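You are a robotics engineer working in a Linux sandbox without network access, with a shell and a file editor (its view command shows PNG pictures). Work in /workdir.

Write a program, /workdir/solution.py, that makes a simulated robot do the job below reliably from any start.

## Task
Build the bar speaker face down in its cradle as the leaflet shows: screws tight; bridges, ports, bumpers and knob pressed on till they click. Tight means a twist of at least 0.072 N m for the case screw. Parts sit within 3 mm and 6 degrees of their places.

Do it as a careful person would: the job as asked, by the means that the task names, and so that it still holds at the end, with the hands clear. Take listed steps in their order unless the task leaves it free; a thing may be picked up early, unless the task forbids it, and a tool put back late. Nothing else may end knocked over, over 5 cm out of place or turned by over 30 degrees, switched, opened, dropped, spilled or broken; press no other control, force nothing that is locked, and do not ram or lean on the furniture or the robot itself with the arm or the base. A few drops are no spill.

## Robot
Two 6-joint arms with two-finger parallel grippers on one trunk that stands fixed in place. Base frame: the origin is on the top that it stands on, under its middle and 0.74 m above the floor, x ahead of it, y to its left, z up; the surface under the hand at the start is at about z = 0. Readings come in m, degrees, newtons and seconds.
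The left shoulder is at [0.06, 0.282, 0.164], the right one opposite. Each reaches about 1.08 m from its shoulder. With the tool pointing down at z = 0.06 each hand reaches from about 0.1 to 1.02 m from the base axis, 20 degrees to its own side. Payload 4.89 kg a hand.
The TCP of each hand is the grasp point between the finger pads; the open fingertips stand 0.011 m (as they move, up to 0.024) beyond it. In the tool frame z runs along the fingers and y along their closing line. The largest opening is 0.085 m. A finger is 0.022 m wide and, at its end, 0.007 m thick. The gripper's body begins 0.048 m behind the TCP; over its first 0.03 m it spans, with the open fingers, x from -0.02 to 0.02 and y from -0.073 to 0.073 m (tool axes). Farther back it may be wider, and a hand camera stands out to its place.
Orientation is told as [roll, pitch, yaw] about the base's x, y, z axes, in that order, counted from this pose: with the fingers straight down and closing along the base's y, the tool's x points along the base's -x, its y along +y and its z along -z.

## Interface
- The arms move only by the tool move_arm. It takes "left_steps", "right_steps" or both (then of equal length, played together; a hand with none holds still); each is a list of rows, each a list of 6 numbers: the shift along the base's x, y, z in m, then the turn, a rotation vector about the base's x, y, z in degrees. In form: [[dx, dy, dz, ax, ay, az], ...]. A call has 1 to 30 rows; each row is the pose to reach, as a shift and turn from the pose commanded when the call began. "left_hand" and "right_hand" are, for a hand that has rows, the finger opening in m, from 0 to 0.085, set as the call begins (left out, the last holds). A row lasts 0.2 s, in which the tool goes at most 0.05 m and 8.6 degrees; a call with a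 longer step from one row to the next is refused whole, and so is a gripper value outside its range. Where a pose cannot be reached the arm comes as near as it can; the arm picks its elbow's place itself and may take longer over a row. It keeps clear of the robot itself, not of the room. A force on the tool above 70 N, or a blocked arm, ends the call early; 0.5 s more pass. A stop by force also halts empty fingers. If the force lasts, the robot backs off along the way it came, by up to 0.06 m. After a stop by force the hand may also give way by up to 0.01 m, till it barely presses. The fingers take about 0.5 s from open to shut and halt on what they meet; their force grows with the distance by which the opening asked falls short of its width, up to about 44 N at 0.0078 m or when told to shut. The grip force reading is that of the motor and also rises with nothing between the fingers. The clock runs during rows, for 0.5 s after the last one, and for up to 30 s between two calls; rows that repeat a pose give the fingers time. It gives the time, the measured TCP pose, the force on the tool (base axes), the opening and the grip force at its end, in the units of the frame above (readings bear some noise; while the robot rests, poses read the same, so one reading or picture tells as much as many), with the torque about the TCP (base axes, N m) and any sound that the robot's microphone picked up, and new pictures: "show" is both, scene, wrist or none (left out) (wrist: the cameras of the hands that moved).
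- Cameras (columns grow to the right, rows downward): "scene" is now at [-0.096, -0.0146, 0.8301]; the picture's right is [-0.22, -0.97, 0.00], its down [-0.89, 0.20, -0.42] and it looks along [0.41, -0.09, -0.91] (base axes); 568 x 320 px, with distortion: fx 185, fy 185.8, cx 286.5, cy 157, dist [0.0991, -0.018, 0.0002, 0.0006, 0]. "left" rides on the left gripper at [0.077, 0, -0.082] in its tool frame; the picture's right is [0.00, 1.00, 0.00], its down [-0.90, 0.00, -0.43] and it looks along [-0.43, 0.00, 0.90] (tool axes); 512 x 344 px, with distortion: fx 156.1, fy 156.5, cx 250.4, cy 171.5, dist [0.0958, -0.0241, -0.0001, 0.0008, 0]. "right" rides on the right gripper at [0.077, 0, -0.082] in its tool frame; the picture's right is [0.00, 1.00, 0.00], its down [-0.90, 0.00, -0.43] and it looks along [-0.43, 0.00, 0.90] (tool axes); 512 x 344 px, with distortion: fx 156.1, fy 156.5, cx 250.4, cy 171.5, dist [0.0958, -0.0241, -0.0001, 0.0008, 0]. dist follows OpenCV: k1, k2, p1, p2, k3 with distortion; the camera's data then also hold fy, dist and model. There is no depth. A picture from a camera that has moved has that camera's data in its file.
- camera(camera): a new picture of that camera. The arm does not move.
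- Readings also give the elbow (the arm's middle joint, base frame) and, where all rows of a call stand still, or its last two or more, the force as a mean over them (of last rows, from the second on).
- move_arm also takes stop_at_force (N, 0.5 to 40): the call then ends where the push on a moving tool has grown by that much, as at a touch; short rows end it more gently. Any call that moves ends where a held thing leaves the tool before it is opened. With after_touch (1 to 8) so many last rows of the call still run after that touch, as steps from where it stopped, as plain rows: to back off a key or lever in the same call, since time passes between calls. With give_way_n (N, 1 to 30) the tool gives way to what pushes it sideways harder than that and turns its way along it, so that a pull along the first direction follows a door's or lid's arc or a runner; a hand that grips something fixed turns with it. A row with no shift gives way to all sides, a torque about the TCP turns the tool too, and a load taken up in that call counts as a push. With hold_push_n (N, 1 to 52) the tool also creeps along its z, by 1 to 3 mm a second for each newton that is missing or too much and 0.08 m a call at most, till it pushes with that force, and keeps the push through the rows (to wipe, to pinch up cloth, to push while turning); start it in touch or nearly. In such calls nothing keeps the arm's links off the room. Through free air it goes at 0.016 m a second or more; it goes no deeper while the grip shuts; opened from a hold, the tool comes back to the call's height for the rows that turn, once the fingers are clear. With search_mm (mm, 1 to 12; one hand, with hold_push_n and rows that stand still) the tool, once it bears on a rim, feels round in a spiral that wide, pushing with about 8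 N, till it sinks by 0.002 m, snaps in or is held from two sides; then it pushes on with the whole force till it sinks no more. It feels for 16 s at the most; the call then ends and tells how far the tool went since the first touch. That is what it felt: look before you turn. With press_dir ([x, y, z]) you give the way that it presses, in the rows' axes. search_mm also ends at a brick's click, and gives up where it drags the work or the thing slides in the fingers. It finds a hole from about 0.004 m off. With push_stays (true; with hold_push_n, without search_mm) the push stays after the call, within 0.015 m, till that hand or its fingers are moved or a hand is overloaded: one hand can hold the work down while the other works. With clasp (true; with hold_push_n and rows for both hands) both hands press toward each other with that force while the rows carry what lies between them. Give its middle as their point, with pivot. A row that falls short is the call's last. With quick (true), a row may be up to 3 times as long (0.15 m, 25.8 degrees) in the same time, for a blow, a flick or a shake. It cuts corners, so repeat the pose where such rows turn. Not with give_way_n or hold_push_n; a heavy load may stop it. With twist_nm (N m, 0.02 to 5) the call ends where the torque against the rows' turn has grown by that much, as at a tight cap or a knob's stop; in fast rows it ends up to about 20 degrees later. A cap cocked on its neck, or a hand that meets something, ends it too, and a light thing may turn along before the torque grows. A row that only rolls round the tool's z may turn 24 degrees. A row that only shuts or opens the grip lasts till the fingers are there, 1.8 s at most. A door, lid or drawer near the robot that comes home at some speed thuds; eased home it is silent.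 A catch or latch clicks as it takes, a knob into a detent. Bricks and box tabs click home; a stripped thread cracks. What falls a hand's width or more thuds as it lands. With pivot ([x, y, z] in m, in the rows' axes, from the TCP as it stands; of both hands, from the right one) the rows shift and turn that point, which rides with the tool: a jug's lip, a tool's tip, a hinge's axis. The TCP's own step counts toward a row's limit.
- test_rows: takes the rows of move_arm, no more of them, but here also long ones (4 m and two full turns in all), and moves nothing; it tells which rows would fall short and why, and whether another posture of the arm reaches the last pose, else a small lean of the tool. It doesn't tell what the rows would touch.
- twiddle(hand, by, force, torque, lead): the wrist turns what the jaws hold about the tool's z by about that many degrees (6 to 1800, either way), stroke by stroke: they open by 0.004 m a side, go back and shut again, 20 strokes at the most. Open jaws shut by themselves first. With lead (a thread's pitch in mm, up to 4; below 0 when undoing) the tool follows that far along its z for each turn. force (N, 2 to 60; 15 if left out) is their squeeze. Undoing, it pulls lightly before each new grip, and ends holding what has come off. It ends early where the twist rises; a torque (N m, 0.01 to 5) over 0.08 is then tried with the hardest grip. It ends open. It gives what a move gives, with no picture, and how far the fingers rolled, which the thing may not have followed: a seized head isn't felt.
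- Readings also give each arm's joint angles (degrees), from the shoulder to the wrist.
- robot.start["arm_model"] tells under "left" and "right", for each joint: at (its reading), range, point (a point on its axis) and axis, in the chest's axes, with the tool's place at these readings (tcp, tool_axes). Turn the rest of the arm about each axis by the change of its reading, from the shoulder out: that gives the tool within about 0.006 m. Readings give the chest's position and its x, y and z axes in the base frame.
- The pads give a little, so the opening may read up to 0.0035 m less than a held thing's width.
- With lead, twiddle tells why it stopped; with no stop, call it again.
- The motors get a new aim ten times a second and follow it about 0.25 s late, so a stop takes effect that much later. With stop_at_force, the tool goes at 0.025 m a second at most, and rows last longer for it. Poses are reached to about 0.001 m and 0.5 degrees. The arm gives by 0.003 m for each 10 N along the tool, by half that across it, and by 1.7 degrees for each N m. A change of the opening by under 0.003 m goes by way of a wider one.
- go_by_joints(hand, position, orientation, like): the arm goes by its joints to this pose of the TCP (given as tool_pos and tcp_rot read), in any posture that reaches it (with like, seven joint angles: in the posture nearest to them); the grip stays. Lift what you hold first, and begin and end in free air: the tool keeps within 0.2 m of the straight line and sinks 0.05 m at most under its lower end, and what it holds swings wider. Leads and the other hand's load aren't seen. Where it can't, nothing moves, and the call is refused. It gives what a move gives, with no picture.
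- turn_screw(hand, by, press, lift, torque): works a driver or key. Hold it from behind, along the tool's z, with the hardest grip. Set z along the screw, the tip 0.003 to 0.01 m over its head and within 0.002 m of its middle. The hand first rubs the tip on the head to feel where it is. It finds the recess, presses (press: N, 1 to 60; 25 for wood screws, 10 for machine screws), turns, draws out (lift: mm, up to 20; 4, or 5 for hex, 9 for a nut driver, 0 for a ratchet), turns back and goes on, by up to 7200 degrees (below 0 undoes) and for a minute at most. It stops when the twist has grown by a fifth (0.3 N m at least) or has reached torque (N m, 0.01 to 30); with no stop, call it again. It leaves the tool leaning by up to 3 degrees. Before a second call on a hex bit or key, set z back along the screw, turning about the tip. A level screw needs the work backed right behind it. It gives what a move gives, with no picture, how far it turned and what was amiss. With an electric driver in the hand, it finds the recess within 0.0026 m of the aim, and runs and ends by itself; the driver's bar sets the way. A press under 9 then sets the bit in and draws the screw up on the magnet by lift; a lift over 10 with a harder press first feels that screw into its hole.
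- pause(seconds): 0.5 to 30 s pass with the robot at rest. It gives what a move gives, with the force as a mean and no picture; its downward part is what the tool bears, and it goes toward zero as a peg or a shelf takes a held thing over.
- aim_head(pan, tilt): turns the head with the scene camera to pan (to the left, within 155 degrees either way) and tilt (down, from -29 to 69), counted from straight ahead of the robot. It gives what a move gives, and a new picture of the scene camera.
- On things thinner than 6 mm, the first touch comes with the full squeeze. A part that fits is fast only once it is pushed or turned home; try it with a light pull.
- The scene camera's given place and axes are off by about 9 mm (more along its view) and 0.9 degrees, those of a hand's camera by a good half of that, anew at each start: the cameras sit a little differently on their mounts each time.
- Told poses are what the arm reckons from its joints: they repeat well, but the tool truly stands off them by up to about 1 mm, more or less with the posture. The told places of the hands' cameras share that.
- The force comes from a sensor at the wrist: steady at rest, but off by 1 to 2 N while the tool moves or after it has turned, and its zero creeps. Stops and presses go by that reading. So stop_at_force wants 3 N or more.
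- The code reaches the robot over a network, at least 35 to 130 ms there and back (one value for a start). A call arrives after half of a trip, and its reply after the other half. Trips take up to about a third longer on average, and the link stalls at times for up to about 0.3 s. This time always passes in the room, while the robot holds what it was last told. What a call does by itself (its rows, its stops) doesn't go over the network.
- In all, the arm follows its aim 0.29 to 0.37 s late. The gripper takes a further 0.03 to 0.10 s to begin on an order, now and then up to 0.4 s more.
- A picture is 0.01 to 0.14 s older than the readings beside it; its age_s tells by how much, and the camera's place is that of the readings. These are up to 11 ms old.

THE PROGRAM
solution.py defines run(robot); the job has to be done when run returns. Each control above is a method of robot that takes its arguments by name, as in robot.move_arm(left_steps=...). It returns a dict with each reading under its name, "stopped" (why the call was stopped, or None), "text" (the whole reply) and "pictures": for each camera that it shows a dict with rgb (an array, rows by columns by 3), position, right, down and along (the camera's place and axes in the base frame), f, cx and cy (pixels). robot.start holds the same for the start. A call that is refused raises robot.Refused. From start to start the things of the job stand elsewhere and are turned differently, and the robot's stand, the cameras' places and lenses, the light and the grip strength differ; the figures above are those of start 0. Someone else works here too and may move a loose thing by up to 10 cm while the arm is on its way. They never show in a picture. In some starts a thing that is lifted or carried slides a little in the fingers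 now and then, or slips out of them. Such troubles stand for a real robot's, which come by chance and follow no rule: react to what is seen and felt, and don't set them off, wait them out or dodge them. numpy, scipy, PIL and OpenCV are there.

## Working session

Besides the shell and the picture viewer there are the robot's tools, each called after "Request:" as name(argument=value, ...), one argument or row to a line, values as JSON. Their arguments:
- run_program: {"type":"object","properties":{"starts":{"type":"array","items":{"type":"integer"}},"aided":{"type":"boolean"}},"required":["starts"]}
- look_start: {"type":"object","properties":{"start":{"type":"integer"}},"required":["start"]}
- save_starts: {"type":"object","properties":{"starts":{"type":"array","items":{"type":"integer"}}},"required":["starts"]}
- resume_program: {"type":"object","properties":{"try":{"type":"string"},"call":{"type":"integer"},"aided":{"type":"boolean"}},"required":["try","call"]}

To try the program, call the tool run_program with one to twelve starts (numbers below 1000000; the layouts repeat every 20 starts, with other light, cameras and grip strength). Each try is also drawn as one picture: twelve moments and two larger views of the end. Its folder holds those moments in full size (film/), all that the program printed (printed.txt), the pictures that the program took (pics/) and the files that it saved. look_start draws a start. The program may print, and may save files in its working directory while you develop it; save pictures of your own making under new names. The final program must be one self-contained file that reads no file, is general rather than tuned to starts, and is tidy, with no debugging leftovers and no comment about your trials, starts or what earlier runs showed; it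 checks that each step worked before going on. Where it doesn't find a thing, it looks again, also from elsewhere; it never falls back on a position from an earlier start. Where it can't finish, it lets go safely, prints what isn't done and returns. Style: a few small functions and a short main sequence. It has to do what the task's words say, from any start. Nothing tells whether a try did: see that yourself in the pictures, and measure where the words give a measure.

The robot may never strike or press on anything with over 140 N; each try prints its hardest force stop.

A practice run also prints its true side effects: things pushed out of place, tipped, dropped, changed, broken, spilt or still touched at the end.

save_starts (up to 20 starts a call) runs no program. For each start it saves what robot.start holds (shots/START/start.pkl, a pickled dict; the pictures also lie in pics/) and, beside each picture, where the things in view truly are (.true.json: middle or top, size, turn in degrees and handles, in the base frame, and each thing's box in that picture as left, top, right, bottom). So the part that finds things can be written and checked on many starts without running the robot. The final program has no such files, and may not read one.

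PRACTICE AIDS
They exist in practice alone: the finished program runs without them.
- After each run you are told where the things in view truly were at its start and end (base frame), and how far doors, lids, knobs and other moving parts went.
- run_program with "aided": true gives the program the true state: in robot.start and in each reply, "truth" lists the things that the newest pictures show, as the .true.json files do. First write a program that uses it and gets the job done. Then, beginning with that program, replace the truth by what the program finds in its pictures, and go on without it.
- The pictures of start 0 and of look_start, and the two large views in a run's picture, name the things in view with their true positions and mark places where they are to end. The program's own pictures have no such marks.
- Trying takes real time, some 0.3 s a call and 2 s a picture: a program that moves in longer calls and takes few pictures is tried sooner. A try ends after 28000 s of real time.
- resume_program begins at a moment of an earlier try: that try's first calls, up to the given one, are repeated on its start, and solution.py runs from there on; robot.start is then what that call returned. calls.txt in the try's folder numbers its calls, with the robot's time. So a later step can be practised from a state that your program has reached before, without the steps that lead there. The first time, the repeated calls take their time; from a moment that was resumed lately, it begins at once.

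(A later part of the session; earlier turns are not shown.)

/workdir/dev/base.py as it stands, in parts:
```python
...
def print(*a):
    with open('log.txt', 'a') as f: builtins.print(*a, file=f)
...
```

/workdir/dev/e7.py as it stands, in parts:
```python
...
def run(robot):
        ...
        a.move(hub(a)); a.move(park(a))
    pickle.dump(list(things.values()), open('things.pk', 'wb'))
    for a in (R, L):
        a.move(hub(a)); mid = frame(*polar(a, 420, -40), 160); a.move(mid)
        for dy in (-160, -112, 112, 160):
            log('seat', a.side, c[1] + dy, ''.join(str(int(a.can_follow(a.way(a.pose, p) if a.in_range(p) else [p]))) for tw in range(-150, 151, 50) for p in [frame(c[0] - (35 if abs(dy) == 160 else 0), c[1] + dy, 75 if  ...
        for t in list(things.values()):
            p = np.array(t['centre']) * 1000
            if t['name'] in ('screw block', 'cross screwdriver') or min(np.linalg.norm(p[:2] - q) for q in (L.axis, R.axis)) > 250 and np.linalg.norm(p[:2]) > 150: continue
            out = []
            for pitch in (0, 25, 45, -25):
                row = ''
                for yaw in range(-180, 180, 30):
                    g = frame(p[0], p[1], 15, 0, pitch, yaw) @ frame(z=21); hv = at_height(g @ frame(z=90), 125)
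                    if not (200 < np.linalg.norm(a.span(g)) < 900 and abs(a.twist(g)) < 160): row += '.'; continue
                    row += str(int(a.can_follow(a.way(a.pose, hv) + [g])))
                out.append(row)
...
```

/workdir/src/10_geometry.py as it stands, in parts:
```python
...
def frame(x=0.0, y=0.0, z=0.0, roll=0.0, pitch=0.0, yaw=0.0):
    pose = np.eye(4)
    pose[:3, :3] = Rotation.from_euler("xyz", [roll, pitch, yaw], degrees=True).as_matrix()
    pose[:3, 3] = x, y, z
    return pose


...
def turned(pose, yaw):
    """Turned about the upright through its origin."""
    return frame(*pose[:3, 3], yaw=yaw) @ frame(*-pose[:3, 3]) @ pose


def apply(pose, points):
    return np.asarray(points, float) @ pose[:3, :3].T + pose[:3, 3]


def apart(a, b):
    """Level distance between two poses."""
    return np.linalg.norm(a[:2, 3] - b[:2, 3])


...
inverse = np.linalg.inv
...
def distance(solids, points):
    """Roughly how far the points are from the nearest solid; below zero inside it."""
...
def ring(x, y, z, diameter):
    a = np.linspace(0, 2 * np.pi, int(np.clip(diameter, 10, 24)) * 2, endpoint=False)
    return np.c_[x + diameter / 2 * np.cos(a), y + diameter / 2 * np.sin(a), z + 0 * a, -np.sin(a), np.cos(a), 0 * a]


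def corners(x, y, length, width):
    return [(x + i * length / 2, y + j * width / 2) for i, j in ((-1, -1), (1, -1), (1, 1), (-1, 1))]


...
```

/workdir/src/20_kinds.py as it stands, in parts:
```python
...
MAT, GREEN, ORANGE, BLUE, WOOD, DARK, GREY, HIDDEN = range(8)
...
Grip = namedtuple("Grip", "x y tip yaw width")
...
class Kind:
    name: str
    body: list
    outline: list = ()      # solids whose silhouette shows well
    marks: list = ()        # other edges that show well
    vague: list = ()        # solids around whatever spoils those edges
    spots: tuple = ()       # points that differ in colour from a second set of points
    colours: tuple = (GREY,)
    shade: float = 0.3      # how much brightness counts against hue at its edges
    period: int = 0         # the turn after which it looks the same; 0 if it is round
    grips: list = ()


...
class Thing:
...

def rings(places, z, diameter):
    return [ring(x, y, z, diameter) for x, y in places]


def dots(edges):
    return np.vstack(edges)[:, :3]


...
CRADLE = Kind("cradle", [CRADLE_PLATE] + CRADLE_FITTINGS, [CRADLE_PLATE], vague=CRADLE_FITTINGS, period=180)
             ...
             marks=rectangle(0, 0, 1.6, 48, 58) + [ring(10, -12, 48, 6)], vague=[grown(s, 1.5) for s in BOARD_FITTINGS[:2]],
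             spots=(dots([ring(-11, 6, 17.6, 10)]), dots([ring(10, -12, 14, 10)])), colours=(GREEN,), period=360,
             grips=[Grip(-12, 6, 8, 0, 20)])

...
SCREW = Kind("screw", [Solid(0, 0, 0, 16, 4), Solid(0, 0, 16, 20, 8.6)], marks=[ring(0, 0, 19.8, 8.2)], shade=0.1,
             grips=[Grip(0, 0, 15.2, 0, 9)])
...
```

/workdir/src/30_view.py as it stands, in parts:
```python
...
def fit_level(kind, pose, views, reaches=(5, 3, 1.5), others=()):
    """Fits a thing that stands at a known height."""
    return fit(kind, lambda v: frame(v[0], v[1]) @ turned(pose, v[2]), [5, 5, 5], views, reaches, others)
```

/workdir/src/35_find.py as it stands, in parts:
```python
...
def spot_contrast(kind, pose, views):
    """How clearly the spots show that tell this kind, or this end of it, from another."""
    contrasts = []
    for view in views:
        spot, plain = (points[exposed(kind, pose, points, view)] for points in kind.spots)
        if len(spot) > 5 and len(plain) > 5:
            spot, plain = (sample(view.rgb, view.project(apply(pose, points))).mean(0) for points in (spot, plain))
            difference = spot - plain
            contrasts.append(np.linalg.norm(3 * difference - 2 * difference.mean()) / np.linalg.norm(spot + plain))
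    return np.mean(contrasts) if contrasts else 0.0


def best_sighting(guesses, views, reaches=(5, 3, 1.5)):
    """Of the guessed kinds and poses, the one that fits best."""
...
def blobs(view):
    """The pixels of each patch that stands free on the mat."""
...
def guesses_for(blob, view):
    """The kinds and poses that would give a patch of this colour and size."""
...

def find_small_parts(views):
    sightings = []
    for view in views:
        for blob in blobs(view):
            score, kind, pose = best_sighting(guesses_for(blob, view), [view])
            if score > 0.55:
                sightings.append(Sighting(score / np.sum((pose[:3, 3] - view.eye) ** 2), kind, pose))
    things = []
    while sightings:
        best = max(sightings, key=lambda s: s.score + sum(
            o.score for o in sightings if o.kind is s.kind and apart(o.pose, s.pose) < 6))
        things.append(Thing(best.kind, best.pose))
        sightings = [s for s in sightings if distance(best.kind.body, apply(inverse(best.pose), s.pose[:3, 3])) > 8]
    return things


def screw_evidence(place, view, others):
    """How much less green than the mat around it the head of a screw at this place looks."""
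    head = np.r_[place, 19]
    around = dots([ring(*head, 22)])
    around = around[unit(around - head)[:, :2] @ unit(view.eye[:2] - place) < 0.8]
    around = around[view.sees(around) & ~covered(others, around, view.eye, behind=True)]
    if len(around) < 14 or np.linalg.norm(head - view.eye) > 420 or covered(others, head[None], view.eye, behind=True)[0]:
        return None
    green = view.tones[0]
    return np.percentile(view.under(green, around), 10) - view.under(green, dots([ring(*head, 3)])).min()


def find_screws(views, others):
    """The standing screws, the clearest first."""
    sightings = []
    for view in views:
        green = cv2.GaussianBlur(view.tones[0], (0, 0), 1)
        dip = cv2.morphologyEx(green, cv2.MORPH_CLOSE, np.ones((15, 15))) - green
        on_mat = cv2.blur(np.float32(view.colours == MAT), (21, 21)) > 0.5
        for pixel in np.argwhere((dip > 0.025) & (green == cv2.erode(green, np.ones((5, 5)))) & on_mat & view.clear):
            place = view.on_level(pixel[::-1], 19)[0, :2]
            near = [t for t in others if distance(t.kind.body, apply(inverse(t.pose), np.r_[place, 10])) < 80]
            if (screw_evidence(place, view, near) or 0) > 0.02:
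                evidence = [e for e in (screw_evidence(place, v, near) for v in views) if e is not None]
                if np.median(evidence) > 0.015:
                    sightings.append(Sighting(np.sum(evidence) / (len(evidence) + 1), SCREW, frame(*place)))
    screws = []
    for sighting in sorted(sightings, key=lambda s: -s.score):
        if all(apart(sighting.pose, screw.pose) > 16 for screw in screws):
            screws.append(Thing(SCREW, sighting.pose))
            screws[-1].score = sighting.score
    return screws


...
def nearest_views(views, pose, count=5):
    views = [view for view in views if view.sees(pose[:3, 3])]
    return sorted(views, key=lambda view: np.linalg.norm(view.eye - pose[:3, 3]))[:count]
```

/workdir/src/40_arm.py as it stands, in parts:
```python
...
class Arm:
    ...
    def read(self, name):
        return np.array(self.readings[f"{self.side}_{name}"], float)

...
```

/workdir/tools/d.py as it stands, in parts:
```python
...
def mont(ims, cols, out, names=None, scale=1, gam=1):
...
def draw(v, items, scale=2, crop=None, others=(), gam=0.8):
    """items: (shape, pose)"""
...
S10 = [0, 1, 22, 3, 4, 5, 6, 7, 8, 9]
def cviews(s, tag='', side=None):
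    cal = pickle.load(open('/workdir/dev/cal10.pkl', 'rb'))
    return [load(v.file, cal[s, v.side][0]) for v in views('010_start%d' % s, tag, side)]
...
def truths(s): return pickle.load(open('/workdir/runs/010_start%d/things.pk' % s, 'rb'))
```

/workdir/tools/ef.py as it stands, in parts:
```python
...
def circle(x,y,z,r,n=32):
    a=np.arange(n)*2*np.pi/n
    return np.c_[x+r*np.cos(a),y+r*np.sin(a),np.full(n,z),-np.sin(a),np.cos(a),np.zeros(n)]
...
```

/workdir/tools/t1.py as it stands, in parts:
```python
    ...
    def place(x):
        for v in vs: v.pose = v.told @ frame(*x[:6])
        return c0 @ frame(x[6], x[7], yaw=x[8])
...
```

```bash
cd /workdir && cat dev/hook.py dev/e8.py tools/d.py tools/t1.py tools/t9.py
```

```text
# ======================= development only =======================
import pickle, builtins, time, traceback, sys
_T = dict(n=0, calls=0, t=0.0, truth=[], tag='')
def log(*a):
    with open('log.txt', 'a') as f: builtins.print('[%d %.0fs]' % (_T['calls'], _T['t']), *a, file=f)
np.set_printoptions(precision=2, suppress=True, linewidth=200)
class Spy:
    def __init__(s, robot):
        s._r = robot; s.start = robot.start; s.Refused = robot.Refused
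        s.last = dict(robot.start)
    def __getattr__(s, name):
        f = getattr(s._r, name)
        def call(**kw):
            r = f(**kw)
            _T['calls'] += 1; _T['t'] = r.get('t', _T['t'])
            if name == 'camera' and r.get('truth'): _T['truth'] = r['truth']
            if name == 'camera': _T['pic'] = r['pictures'][kw['camera']]
            side = 'left' if ('left_steps' in kw or kw.get('hand') == 'left' or kw.get('camera') == 'left') else 'right'
            if name == 'pause': side = _T.get('side', side)
            _T['side'] = side
            o = 'left' if side == 'right' else 'right'
            txt = '|'.join(l for l in r['text'].split('\n') if not l.startswith((o + '_', 'chest', 'head', 't:', side + '_elbow', side + '_joint', side + ' joints', o + ' joints')))
            for a, b in [(side + '_', ''), ('tool_pos: ', ''), ('tcp_rot: ', ''), ('wrist_force: ', 'F'), ('moment: ', 'M'), ('finger_gap: ', 'gap'), ('grasp_force: ', 'G'), (', ', ','), ("the force on the tool changed by as much as was asked; the commanded pose now lies on the row's line,as far along as the tool got", 'TOUCH')]: txt = txt.replace(a, b)
            fr = sys._getframe(1); names = []
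            while fr and len(names) < 5: names.append(fr.f_code.co_name); fr = fr.f_back
            names = [n for n in names if n not in ('play', 'follow', 'move', 'wrapped', '_look')][:2]
            with open('calls.log', 'a') as g:
                builtins.print(_T['calls'], '%.1f' % _T['t'], side[0], name.replace('move_arm', ''), '<'.join(names), {k.replace(side + '_', ''): (len(v) if k.endswith('steps') else (round(v, 4) if isinstance(v, float) else v)) for k, v in kw.items() if k != 'camera'} or '', txt, file=g)
            return r
        return call
_look0 = Arm.look
def _look(self):
    v = _look0(self)
    v.name = 'v%04d' % _T['calls']
    d = dict(_T['pic']); d['png'] = cv2.imencode('.png', d.pop('rgb'))[1]
    pickle.dump(dict(picture=d, mount=self.mount, hand=v.hand, gap=v.gap, side=self.side, truth=_T['truth'], tag=_T['tag'] or sys._getframe(1).f_code.co_name), open(v.name + '.pkl', 'wb'))
    return v
Arm.look = _look

def find_wood(view):
    r, g, b = np.moveaxis(cv2.GaussianBlur(view.rgb, (0, 0), 1) + 8, -1, 0)
    X, Y = np.meshgrid(np.arange(120, 460, 2.), np.arange(-450, 450, 2.), indexing='ij')
    uv = view.project(np.stack([X, Y, 12 + 0 * X], -1)).astype(np.float32)
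    m = cv2.remap(((r > 1.02 * g) & (r > 1.15 * b) & (r > 70)).astype(np.uint8), uv[..., 0], uv[..., 1], 0)
    m = cv2.morphologyEx(m, cv2.MORPH_OPEN, np.ones((15, 15)))
    c = max(cv2.findContours(m, cv2.RETR_EXTERNAL, cv2.CHAIN_APPROX_NONE)[0], key=cv2.contourArea)
    (u, v), sz, a = cv2.minAreaRect(c)
    return np.array([120 + 2 * v, -450 + 2 * u])

def run(robot):
    robot = Spy(robot)
    rd = dict(robot.start)
    L, R = Arm(robot, 'left', rd), Arm(robot, 'right', rd)
    things = {}
    def look(arm, tag):
        _T['tag'] = tag
        v = arm.look()
        for t in _T['truth']: things[(t['name'], tuple(t['centre']))] = t
        return v
    def polar(a, r, d): return a.axis + r * np.array([np.cos(np.radians(d)), a.sign * np.sin(np.radians(d))])
    def hub(a, z=200): return frame(*polar(a, 350, 0), z)
    def park(a): return frame(*polar(a, 330, 100), 250, 0, 0, a.sign * 100)
    for a in (L, R):
        up = at_height(a.pose, max(310, a.pose[2, 3]))
        a.follow(a.way(a.pose, up) + a.way(up, hub(a, 310)) + a.way(hub(a, 310), park(a)))
    def go(a, pose, tag):
        way = a.way(a.pose, pose)
        if not a.can_follow(way): return log('cannot', a.side, tag, pose[:3, 3])
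        a.follow(way, rest=1)
        return look(a, tag)
    for a in (R, L):
        a.move(hub(a, 230))
        c = find_wood(go(a, camera_at(280, 0, 330, 0, 15), 'first'))
        go(a, camera_at(c[0] - 10, c[1], 250, 0, -20), 'leaflet')
        near, far = c + [0, a.sign * 127], c - [0, a.sign * 100]
        go(a, frame(*far, 110, 0, 0, -a.sign * 90), 'cal')
        h = a.heading(frame(*near, 120))
        yaws = [h + np.clip(t, -163, 163) for t in sorted(wrap(np.array([45, 135, 225, 315]) - h))]
        for z, order in ((150, yaws), (75, yaws[::-1])):
            for yaw in order: go(a, frame(*near, z, 0, 0, yaw), 'cal')
        for r, d, z, pitch in [(300, -85, 260, 20), (290, -38, 260, 20), (290, 10, 260, 20), (290, 58, 260, 20), (400, 25, 280, 0), (370, -5, 280, -5), (410, -32, 280, 0)]:
            go(a, camera_at(*polar(a, r, d), z, a.sign * d, pitch), 'survey')
        a.move(hub(a))
        ok = [t for t in things.values() if t['name'] in (('bar driver', 'rubber bumper', 'ribbed knob', 'bass port', 'sound board', 'blue cell pack', 'driver bridge', 'steel mesh disc') if a is L else ('case screw',)) and 0.2 < t['centre'][0] < 0.42 and np.linalg.norm(np.array(t['centre'][:2]) * 1000 - a.axis) > 280]
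        if ok:
            ok = list({t['name']: t for t in ok}.values())
        for t in ok[:3]:
            p = np.array(t['centre']) * 1000
            h = a.heading(frame(*p))
            for tw in (-135, -45, 45, 135):
                for z in (125, 75): go(a, frame(p[0], p[1], z, 0, 0, h + tw), 'check %s %.0f %.0f' % (t['name'], p[0], p[1]))
                a.move(at_height(a.pose, 125))
        a.move(hub(a)); a.move(park(a))
    pickle.dump(list(things.values()), open('things.pk', 'wb'))
"""offline helpers: load the library from src and saved views"""
import sys, glob, pickle, os, re, time
import numpy as np, cv2
np.set_printoptions(precision=2, suppress=True, linewidth=200)
def lib(pattern='[1-9]*'):
    for f in sorted(glob.glob('/workdir/src/%s.py' % pattern)):
        exec(compile(open(f).read(), f, 'exec'), globals())
lib()
def load(f, mount=None):
    d = pickle.load(open(f, 'rb')); p = dict(d['picture']); p['rgb'] = cv2.imdecode(p.pop('png'), 1)
    v = View(p, d['mount'] if mount is None else mount, d['hand'], d['gap'])
    v.side, v.truth, v.tag, v.name, v.file = d['side'], d['truth'], d['tag'], os.path.basename(f)[:-4], f
    return v
def views(run, tag='', side=None):
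    vs = [load(f) for f in sorted(glob.glob('/workdir/runs/%s/v*.pkl' % run))]
    return [v for v in vs if re.search(tag, v.tag) and side in (None, v.side)]
def mont(ims, cols, out, names=None, scale=1, gam=1):
    ims = [np.clip(i, 0, 255).astype(np.uint8) for i in ims]
    ims = [np.dstack([i]*3) if i.ndim == 2 else i for i in ims]
    if scale != 1: ims = [cv2.resize(i, None, fx=scale, fy=scale, interpolation=cv2.INTER_CUBIC if scale > 1 else cv2.INTER_AREA) for i in ims]
    H = max(i.shape[0] for i in ims); W = max(i.shape[1] for i in ims)
    ims = [np.pad((255*(i/255.)**gam).astype(np.uint8), ((0, H-i.shape[0]), (0, W-i.shape[1]), (0, 0))) for i in ims]
    if names is not None:
        for i, n in zip(ims, names): cv2.putText(i, str(n), (3, 12), 0, 0.4, (255, 255, 0), 1)
    while len(ims) % cols: ims.append(np.zeros_like(ims[0]))
    cv2.imwrite('/workdir/v/' + out + '.png', np.vstack([np.hstack(ims[i:i+cols]) for i in range(0, len(ims), cols)])[..., ::-1])
S8 = [0, 1, 2, 3, 4, 5, 6, 7, 9, 12, 14, 19]
def draw(v, items, scale=2, crop=None, others=(), gam=0.8):
    """items: (shape, pose)"""
    im = cv2.resize((255*(np.clip(v.rgb, 0, 255)/255)**gam).astype(np.uint8), None, fx=scale, fy=scale, interpolation=cv2.INTER_CUBIC)
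    for shape, pose in items:
        p, o = seen_edges(shape, pose, v, others)
        for u in (v.project(apply(pose, p)) + 0.5) * scale - 0.5:
            cv2.circle(im, tuple((u*16).round().astype(int)), 12, (255, 0, 0), -1, cv2.LINE_AA, 4)
    if crop is not None:
        c, r = crop; u = ((v.project(np.array(c, float))) * scale).round().astype(int); r = int(r * scale)
        u = np.clip(u, 0, [im.shape[1], im.shape[0]])
        im = np.pad(im, ((r, r), (r, r), (0, 0)))[u[1]:u[1]+2*r, u[0]:u[0]+2*r]
    return np.ascontiguousarray(im[::-1, ::-1])
S10 = [0, 1, 22, 3, 4, 5, 6, 7, 8, 9]
def cviews(s, tag='', side=None):
    cal = pickle.load(open('/workdir/dev/cal10.pkl', 'rb'))
    return [load(v.file, cal[s, v.side][0]) for v in views('010_start%d' % s, tag, side)]
def oldview(name, run='004_start0'):
    p = pickle.load(open('/workdir/runs/%s/%s.pkl' % (run, name), 'rb'))
    cal = pickle.load(open('/workdir/dev/cal10.pkl', 'rb'))
    v = View(p, cal[0, p['cam']][0], np.eye(4), 85)
    ref = views('010_start0', 'first', p['cam'])[0]
    v.hand = v.told @ inverse(ref.told) @ ref.hand; v.name = name
    return v
def truths(s): return pickle.load(open('/workdir/runs/010_start%d/things.pk' % s, 'rb'))
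from d import *
def wood(view):
    r, g, b = np.moveaxis(cv2.GaussianBlur(view.rgb, (0, 0), 1) + 8, -1, 0)
    X, Y = np.meshgrid(np.arange(120, 460, 2.), np.arange(-450, 450, 2.), indexing='ij')
    uv = view.project(np.stack([X, Y, 12 + 0 * X], -1)).astype(np.float32)
    m = cv2.remap(((r > 1.02 * g) & (r > 1.15 * b) & (r > 70)).astype(np.uint8), uv[..., 0], uv[..., 1], 0)
    m = cv2.morphologyEx(m, cv2.MORPH_OPEN, np.ones((15, 15)))
    c = max(cv2.findContours(m, cv2.RETR_EXTERNAL, cv2.CHAIN_APPROX_NONE)[0], key=cv2.contourArea)
    (u, v), sz, a = cv2.minAreaRect(c)
    return frame(120 + 2 * v, -450 + 2 * u, yaw=-90)
def calib(vs, shape=CRADLE):
    c0 = wood(vs[0])
    def place(x):
        for v in vs: v.pose = v.told @ frame(*x[:6])
        return c0 @ frame(x[6], x[7], yaw=x[8])
    return fit(shape, place, [6, 6, 6, .6, .6, .6, 10, 10, 2], vs, (16, 12, 8, 5, 3, 1.5, 1.5))
if __name__ == '__main__':
    out = {}
    for s in S8:
        for side in ('left', 'right'):
            vs = views('008_start%d' % s, 'first|cal', side); t = time.time()
            f = calib(vs); out[s, side] = frame(*f.values[:6]), f.pose
            print(s, side, f.values[:6], f.pose[:2, 3], angles(f.pose)[2].round(2), 'sup %.2f' % f.support, f.count, '%.1fs' % (time.time() - t))
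            if (s, side) == (7, 'left'): mont([draw(v, [(CRADLE, f.pose)], 1.5) for v in vs[1:5]], 2, 'a')
    pickle.dump(out, open('../dev/cal8.pkl', 'wb'))
from d import *
NM = {'front housing':HOUSING,'rear shell':SHELL,'steel mesh disc':MESH,'bar driver':DRIVER,'driver bridge':BRIDGE,'sound board':BOARD,'blue cell pack':CELL,'case screw':SCREW,'rubber bumper':BUMPER,'bass port':PORT,'ribbed knob':KNOB,'leaflet':LEAFLET}
def compare(found, T):
    found = list(found); out = []
    for t in T:
        k = NM.get(t['name'])
        if not k: continue
        p = frame(t['centre'][0]*1000, t['centre'][1]*1000, yaw=t['yaw'])
        m = [f for f in found if f.kind is k and apart(f.pose, p) < 12]
        if not m: out.append('MISS %s %s' % (k.name, p[:2, 3])); continue
        found.remove(m[0]); dy = wrap(angles(m[0].pose)[2] - t['yaw'], k.period) if k.period else 0
        if apart(m[0].pose, p) > 3.5 or abs(dy) > 3: out.append('off %s %.1f %.0f' % (k.name, apart(m[0].pose, p), dy))
    return out + ['EXTRA %s %s %.3f' % (f.kind.name, f.pose[:2, 3].round(), getattr(f, 'score', 0)) for f in found]
if __name__ == '__main__':
  cal = pickle.load(open('../dev/cal10.pkl', 'rb')); ims = []
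  for s in S10:
    vs = cviews(s, 'first|leaflet|survey'); t0 = time.time()
    c = find_cradle(views('010_start%d' % s, 'first', 'left'))
    bare, seen = chart(vs, [MAT])
    m = cv2.morphologyEx(np.uint8(2 * bare > seen), cv2.MORPH_OPEN, np.ones((7, 7))) > 0
    lo, hi = BENCH[m].min(0), BENCH[m].max(0); on = np.all((BENCH >= lo) & (BENCH <= hi), -1)
    ims.append(np.dstack([255 * (bare > 0), 255 * bare / np.maximum(seen, 1), 40 * seen])[::-1, ::-1])
    lf = find_leaflet(vs, on); t1 = time.time()
    on &= distance(LEAFLET.body[:1], apply(inverse(lf.pose), BENCH + (0, 0, 1))) > 0
    big = list(find_halves(vs, on)) + [lf]; t2 = time.time()
    small = find_small_parts(vs); t3 = time.time()
    sc = find_screws(vs, big + small + [Thing(CRADLE, cal[s, 'right'][1])]); t4 = time.time()
    print(s, 'cradle err %.0f' % apart(c, cal[s, 'left'][1]), lo[:2], hi[:2], np.diff([t0, t1, t2, t3, t4]), (np.array([x.score for x in sc]) * 1000).round(), compare(big + small + sc, truths(s)))
  mont(ims, 3, 'a', S10)
```

View /workdir/start0/pics/000_scene.png

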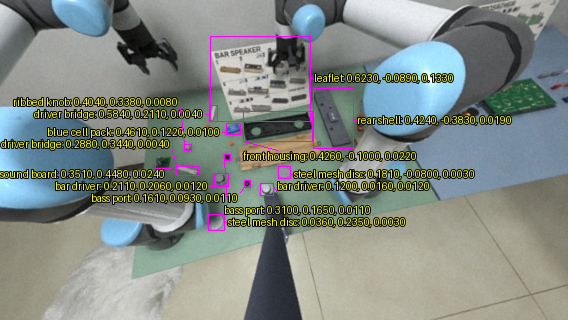

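```bash
cd /workdir && ls runs runs/010_start0 | head -80 && cat tools/log.sh tools/last.sh && cat dev/e5.py | head -80 && df -h . && ls v
```

```text
runs:
002_start1
003_start0
004_start0
005_start0
006_start0
006_start20
006_start40
007_start40
008_start0
008_start1
008_start12
008_start14
008_start19
008_start2
008_start3
008_start4
008_start5
008_start6
008_start7
008_start9
009_start12
009_start2
010_start0
010_start1
010_start22
010_start3
010_start4
010_start5
010_start6
010_start7
010_start8
010_start9

runs/010_start0:
calls.log
calls.txt
film
film.png
pics
printed.txt
solution.py
things.pk
v0006.pkl
v0009.pkl
v0012.pkl
v0015.pkl
v0018.pkl
v0021.pkl
v0024.pkl
v0027.pkl
v0030.pkl
v0033.pkl
v0036.pkl
v0039.pkl
v0042.pkl
v0045.pkl
v0048.pkl
v0051.pkl
v0054.pkl
v0057.pkl
v0064.pkl
v0067.pkl
v0070.pkl
v0073.pkl
v0076.pkl
v0079.pkl
v0082.pkl
v0085.pkl
v0088.pkl
v0091.pkl
v0094.pkl
v0097.pkl
v0100.pkl
v0103.pkl
v0106.pkl
v0109.pkl
v0112.pkl
v0115.pkl
v0119.pkl
grep -v ^MOVE $1/log.txt | sed 's/tool_pos: //; s/tcp_rot: //; s/wrist_force/F/; s/moment/M/; s/finger_gap/gap/; s/grasp_force/G/; s/, /,/g; s/ | /|/g; s/(right hand)//; s/(left hand)//; s/the force on the tool changed by as much as was asked; the commanded pose now lies on the row.s line,as far along as the tool got/TOUCH/' | cut -c1-${2:-500}
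ls -d /workdir/runs/* | sort -V | tail -${1:-1}

def run(robot):
    b = Bot(robot)
    b.move('left', [0.45, 0.50, 0.3])
    h = 'right'
    b.move(h, [0.4, -0.1, 0.2], rpy())
    print('HOUSING')
    a = np.radians(-1.2)
    b.pick(h, [0.4266 - 0.04375, -0.1 - 0.04375 * a, 0.024 + 0.006], 90 - 1.2, 0.025)
    b.place(h, H(0, -43.75, 30), 90, 0.02, name='hous', hover=0.025)
    print('SHELL')
    b.pick(h, [0.4244 - 0.008, -0.3833, 0.0475], 0.4, 0.055, name='shel')
    b.place(h, H(-8, 0, 22 + 47.5), -90, 0.05, name='shel', hover=0.03, force=6)
    for k, x in enumerate((-110, 0, 110)):
        b.move(h, H(x, 77, 100), rpy(), extra=2); b.snap(h, f'top{k}')
    print('SCREW')
    b.pick(h, [0.132, -0.192, 0.024 + 0.0155], 90, 0.025, name='scre')
    R = rpy(0, 0, 90)
    p = H(-160, -35, 46 + 39.5)
    b.move(h, [p[0], p[1], 0.13], R)
    b.move(h, p + [0, 0, 0.008], R, step=0.02)
    b.exact(h, p + [0, 0, 0.005], R, 2, True)
    b.snap(h, 'scre_c')
    b.move(h, p - [0, 0, 0.012], R, step=0.002, stop_at_force=4, verbose=True)
    b.snap(h, 'scre_d')
    for i in range(3):
        b.last = robot.twiddle(hand=h, by=720, force=20, torque=0.1, lead=1.0); b.tell(h)
        b.snap(h, f'scre_e{i}'); print('TRUTH', [t for t in b.truth if 'screw' in t['name']])
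Filesystem      Size  Used Avail Use% Mounted on
/dev/vda        252G  2.2G   79G   3% /
a.png
b.png
```

```bash
cd /workdir/tools && cat > t10.py <<'EOF'
from d import *
ims=[]
for s in S10:
    T = truths(s); seen = {}
    im = np.full((480,700,3),255,np.uint8)
    P = lambda x,y: (int(350-y/2), int(420-x/2))
    for t in T:
        c = np.array(t['centre'])*1000; sz = np.array(t['size'])*1000
        if s in (0,1) and t['name'] in ('cross screwdriver','screw block'): print(s, t)
        pts = apply(frame(*c, yaw=t['yaw']), [(x,y,0) for x,y in corners(0,0,sz[0],sz[1])])
        cv2.polylines(im,[np.array([P(*p[:2]) for p in pts])],True,(255,0,0) if 'screw' in t['name'] else (0,0,0),1)
        cv2.putText(im,t['name'].split()[-1][:4],P(c[0]-sz[0]/2-14,c[1]+20),0,0.33,(0,0,200),1)
    for y in (-420,420): cv2.circle(im,P(60,y),38,(0,150,0),1); cv2.circle(im,P(60,y),128,(150,220,150),1)
    cv2.circle(im,P(0,0),3,(0,150,0),1)
    ims.append(im)
mont(ims[:6],2,'a',S10)
EOF
python t10.py
```

```text
0 {'name': 'cross screwdriver', 'centre': [0.399, -0.539, 0.015], 'size': [0.204, 0.034, 0.031], 'yaw': -24.0, 'tilt': 0, 'foot_top_z': [0.0, 0.031], 'handles': [[0.348, -0.516, 0.015]]}
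0 {'name': 'screw block', 'centre': [0.24, -0.485, 0.009], 'size': [0.056, 0.064, 0.017], 'yaw': -90.0, 'tilt': 0, 'foot_top_z': [0.0, 0.017]}
1 {'name': 'cross screwdriver', 'centre': [0.478, -0.5, 0.015], 'size': [0.204, 0.034, 0.031], 'yaw': -7.0, 'tilt': 0, 'foot_top_z': [0.0, 0.031], 'handles': [[0.421, -0.493, 0.015]]}
1 {'name': 'screw block', 'centre': [0.24, -0.485, 0.009], 'size': [0.056, 0.064, 0.017], 'yaw': -90.0, 'tilt': 0, 'foot_top_z': [0.0, 0.017]}
```

View /workdir/v/a.png

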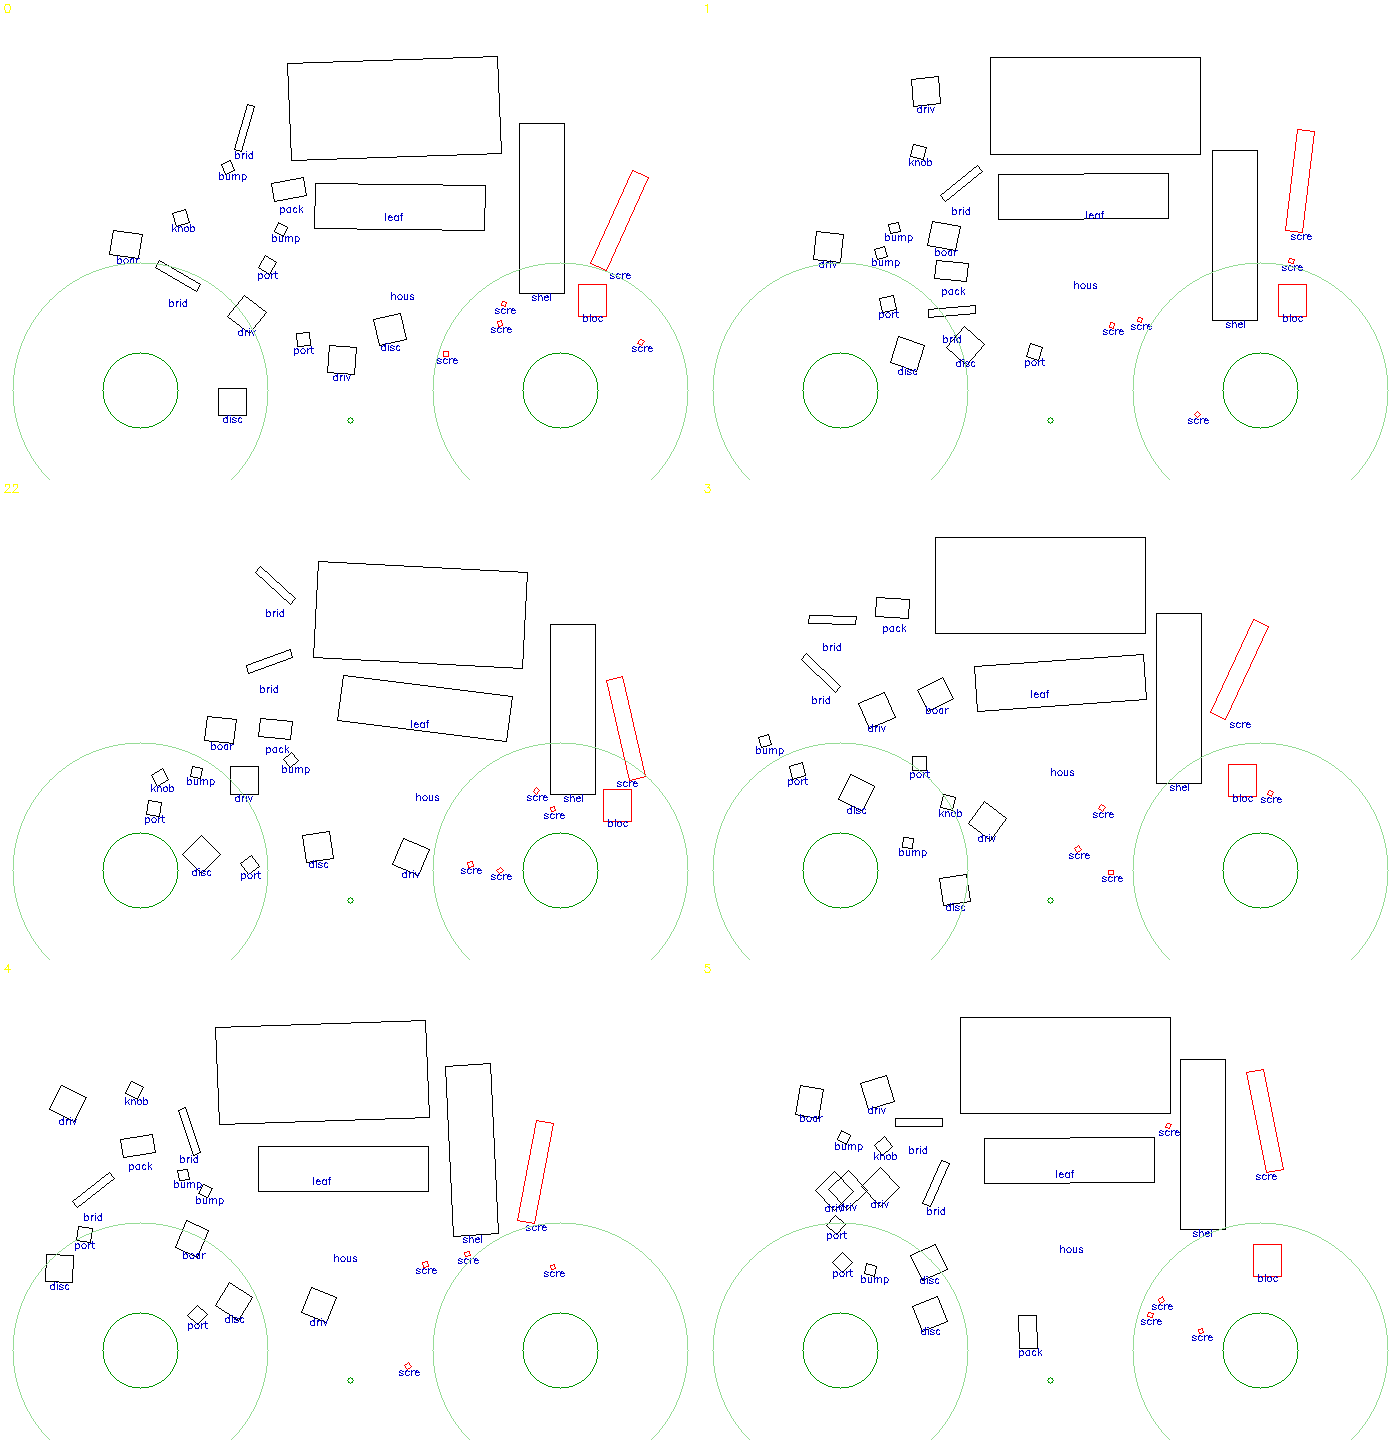

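```bash
cd /workdir/tools && cat > t11.py <<'EOF'
from d import *
ims=[];N=[]
for s in [0,3,4,5,9]:
    t=[t for t in truths(s) if t['name']=='sound board'][0]
    p=frame(t['centre'][0]*1000,t['centre'][1]*1000,yaw=t['yaw'])
    vs=cviews(s,'first|leaflet|survey|check')
    nv=nearest_views(vs,p,30)
    for v in nv[:2]+nearest_views(cviews(s,'first|leaflet|survey'),p,3):
        r=[]
        for q in (p,turned(p,180),turned(p,90)):
            f=fit_level(BOARD,q,[v]); r.append('%.2f/%.2f'%(f.support,spot_contrast(BOARD,f.pose,[v])))
        ims.append(draw(v,[(BOARD,fit_level(BOARD,p,[v]).pose)],3,(p[:3,3]+(0,0,15),40))); N.append('%d '%s+' '.join(r))
mont(ims,5,'a',N)
EOF
python t11.py
```

```text
(no output)
```

View /workdir/v/a.png

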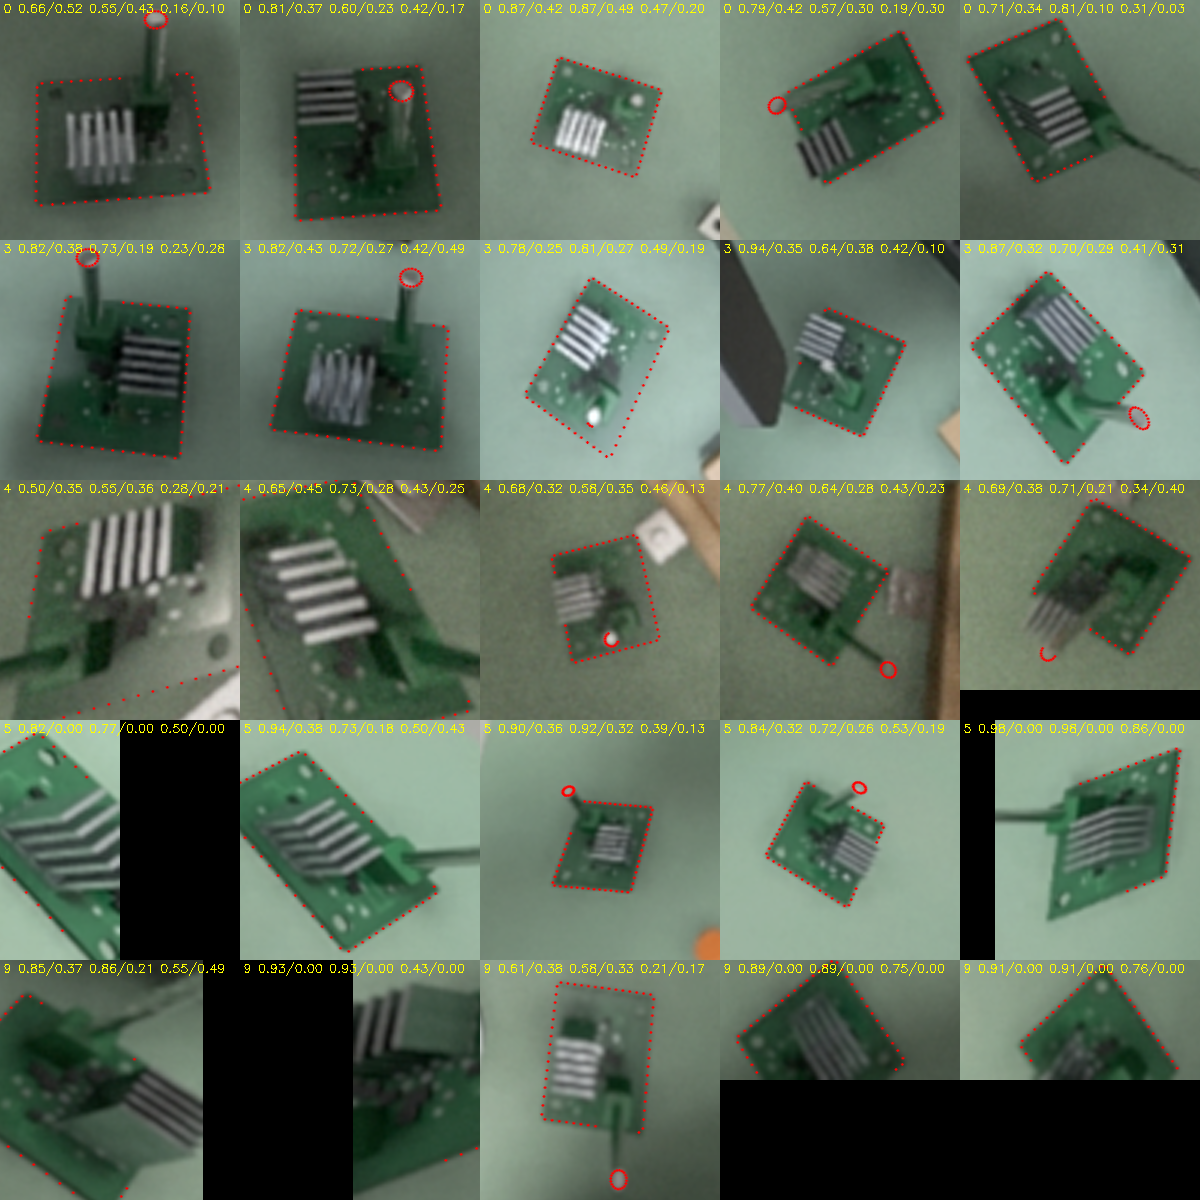

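```bash
cd /workdir && python - <<'EOF'
import re
p='src/20_kinds.py'; s=open(p).read()
s=s.replace("""    spots: tuple = ()       # points that differ in colour from a second set of points
""","""    spots: tuple = ()       # points that differ in colour from a second set; on a green thing they are greener
""")
s=s.replace("spots=(dots([ring(-11, 6, 17.6, 10)]), dots([ring(10, -12, 14, 10)]))","spots=(dots([ring(10, -12, 14, 11)]), dots([ring(-11, 6, 17.6, 10)]))")
s=s.replace("grips=[Grip(-12, 6, 8, 0, 20)])","grips=[Grip(-13, 6, 6, 0, 20)])")
open(p,'w').write(s)
p='src/35_find.py'; s=open(p).read()
s=s.replace("""            difference = spot - plain
            contrasts.append(np.linalg.norm(3 * difference - 2 * difference.mean()) / np.linalg.norm(spot + plain))
""","""            if GREEN in kind.colours:
                contrasts.append(2 * (spot[1] / spot.sum() - plain[1] / plain.sum()))
            else:
                contrasts.append(np.linalg.norm(3 * (spot - plain) - 2 * np.mean(spot - plain)) / np.linalg.norm(spot + plain))
""")
a=s.index('def find_small_parts'); b=s.index('def screw_evidence')
s=s[:a]+'''def distinct(sightings):
    """The best of the sightings at each place."""
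    things = []
    for _, kind, pose in sorted(sightings, key=lambda s: -s.score):
        if all(apart(t.pose, pose) > 16 and gap_to([t], apply(pose, (0, 0, 1))) > 3 for t in things):
            things.append(Thing(kind, pose))
    return things


def find_small_parts(views, others):
    sightings = []
    for view in views:
        for blob in blobs(view):
            score, kind, pose = best_sighting(guesses_for(blob, view), [view])
            if score > 0.5 and gap_to(others, apply(pose, (0, 0, 1))) > 3:
                sightings.append(best_sighting([(kind, pose)], nearest_views(views, pose, 3), (3, 1.5)))
    return distinct(s for s in sightings if s.score > 0.55)


'''+s[b:]
s=s.replace("""    screws = []
    for sighting in sorted(sightings, key=lambda s: -s.score):
        if all(apart(sighting.pose, screw.pose) > 16 for screw in screws):
            screws.append(Thing(SCREW, sighting.pose))
            screws[-1].score = sighting.score
    return screws
""","""    return distinct(sightings)
""")
s=s.replace("near = [t for t in others if distance(t.kind.body, apply(inverse(t.pose), np.r_[place, 10])) < 80]","near = [t for t in others if gap_to([t], np.r_[place, 10]) < 80]")
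open(p,'w').write(s)
p='src/20_kinds.py'; s=open(p).read()
s=s.replace('''def rings(places''','''def gap_to(things, points):
    """How far each of the points is from the nearest of the things."""
    gaps = [distance(t.kind.body, apply(inverse(t.pose), points)) for t in things]
    return np.min(gaps, 0) if gaps else np.full(np.shape(points)[:-1], np.inf)


def rings(places''')
open(p,'w').write(s)
p='tools/t9.py'; s=open(p).read()
s=s.replace("small = find_small_parts(vs)","small = find_small_parts(vs, big + [Thing(CRADLE, cal[s, 'right'][1])])")
open(p,'w').write(s)
EOF
cd tools && python t9.py
```

```text
Traceback (most recent call last):
  File "/workdir/tools/t9.py", line 28, in <module>
    print(s, 'cradle err %.0f' % apart(c, cal[s, 'left'][1]), lo[:2], hi[:2], np.diff([t0, t1, t2, t3, t4]), (np.array([x.score for x in sc]) * 1000).round(), compare(big + small + sc, truths(s)))
                                                                                                                        ^^^^^^^
AttributeError: 'Thing' object has no attribute 'score'
```

View /workdir/v/a.png

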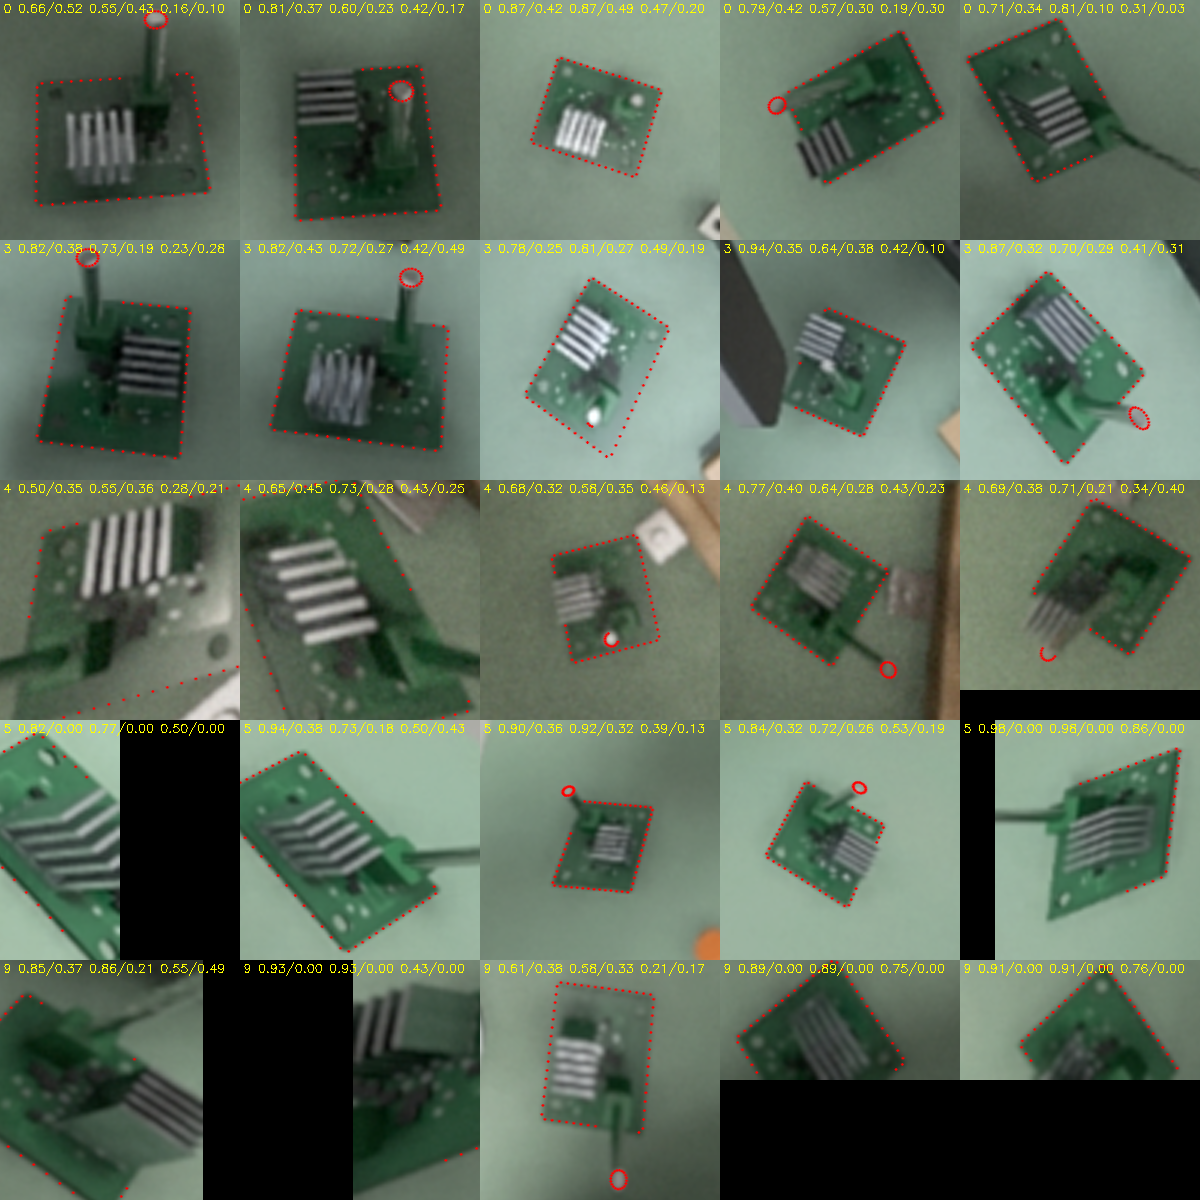

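```bash
cd /workdir/tools && sed -i 's/(np.array(\[x.score for x in sc\]) \* 1000).round(), //' t9.py && python t9.py
```

```text
0 cradle err 5 [ -76. -684.] [744. 536.] [1.46 1.47 2.21 0.35] ['off leaflet 3.6 0', 'EXTRA screw [ 393. -279.] 0.000', 'EXTRA screw [ 469. -570.] 0.000']
1 cradle err 6 [ -76. -684.] [744. 532.] [1.39 1.3  2.49 0.28] []
22 cradle err 9 [ -80. -732.] [692. 476.] [1.37 1.22 1.92 0.27] ['MISS mesh disc [106.  64.]', 'MISS mesh disc [ 91. 297.]', 'MISS bridge [629. 149.]']
3 cradle err 10 [ -80. -588.] [740. 628.] [1.32 1.3  2.06 0.3 ] ['EXTRA screw [ 487. -390.] 0.000', 'EXTRA screw [ 506. -398.] 0.000']
4 cradle err 5 [ -76. -536.] [740. 672.] [1.33 1.32 2.24 0.39] ['EXTRA screw [  43. -124.] 0.000', 'EXTRA screw [ 94. 498.] 0.000']
5 cradle err 2 [ -76. -636.] [744. 580.] [1.33 1.35 2.05 0.38] ['MISS driver [380. 404.]', 'MISS driver [378. 431.]', 'EXTRA screw [ 541. -426.] 0.000']
6 cradle err 10 [ -80. -732.] [692. 472.] [1.32 1.27 2.14 0.38] ['EXTRA screw [ 506. -546.] 0.000', 'EXTRA screw [ 145. -427.] 0.000', 'EXTRA screw [ 490. -546.] 0.000']
7 cradle err 1 [ -80. -484.] [740. 724.] [1.27 1.24 1.94 0.5 ] ['EXTRA screw [149. 446.] 0.000']
8 cradle err 2 [ -76. -484.] [740. 724.] [1.31 1.25 1.56 0.79] []
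9 cradle err 8 [ -80. -536.] [740. 672.] [1.33 1.27 1.44 0.89] ['MISS sound board [200. 450.]', 'EXTRA screw [167. 435.] 0.000']
```

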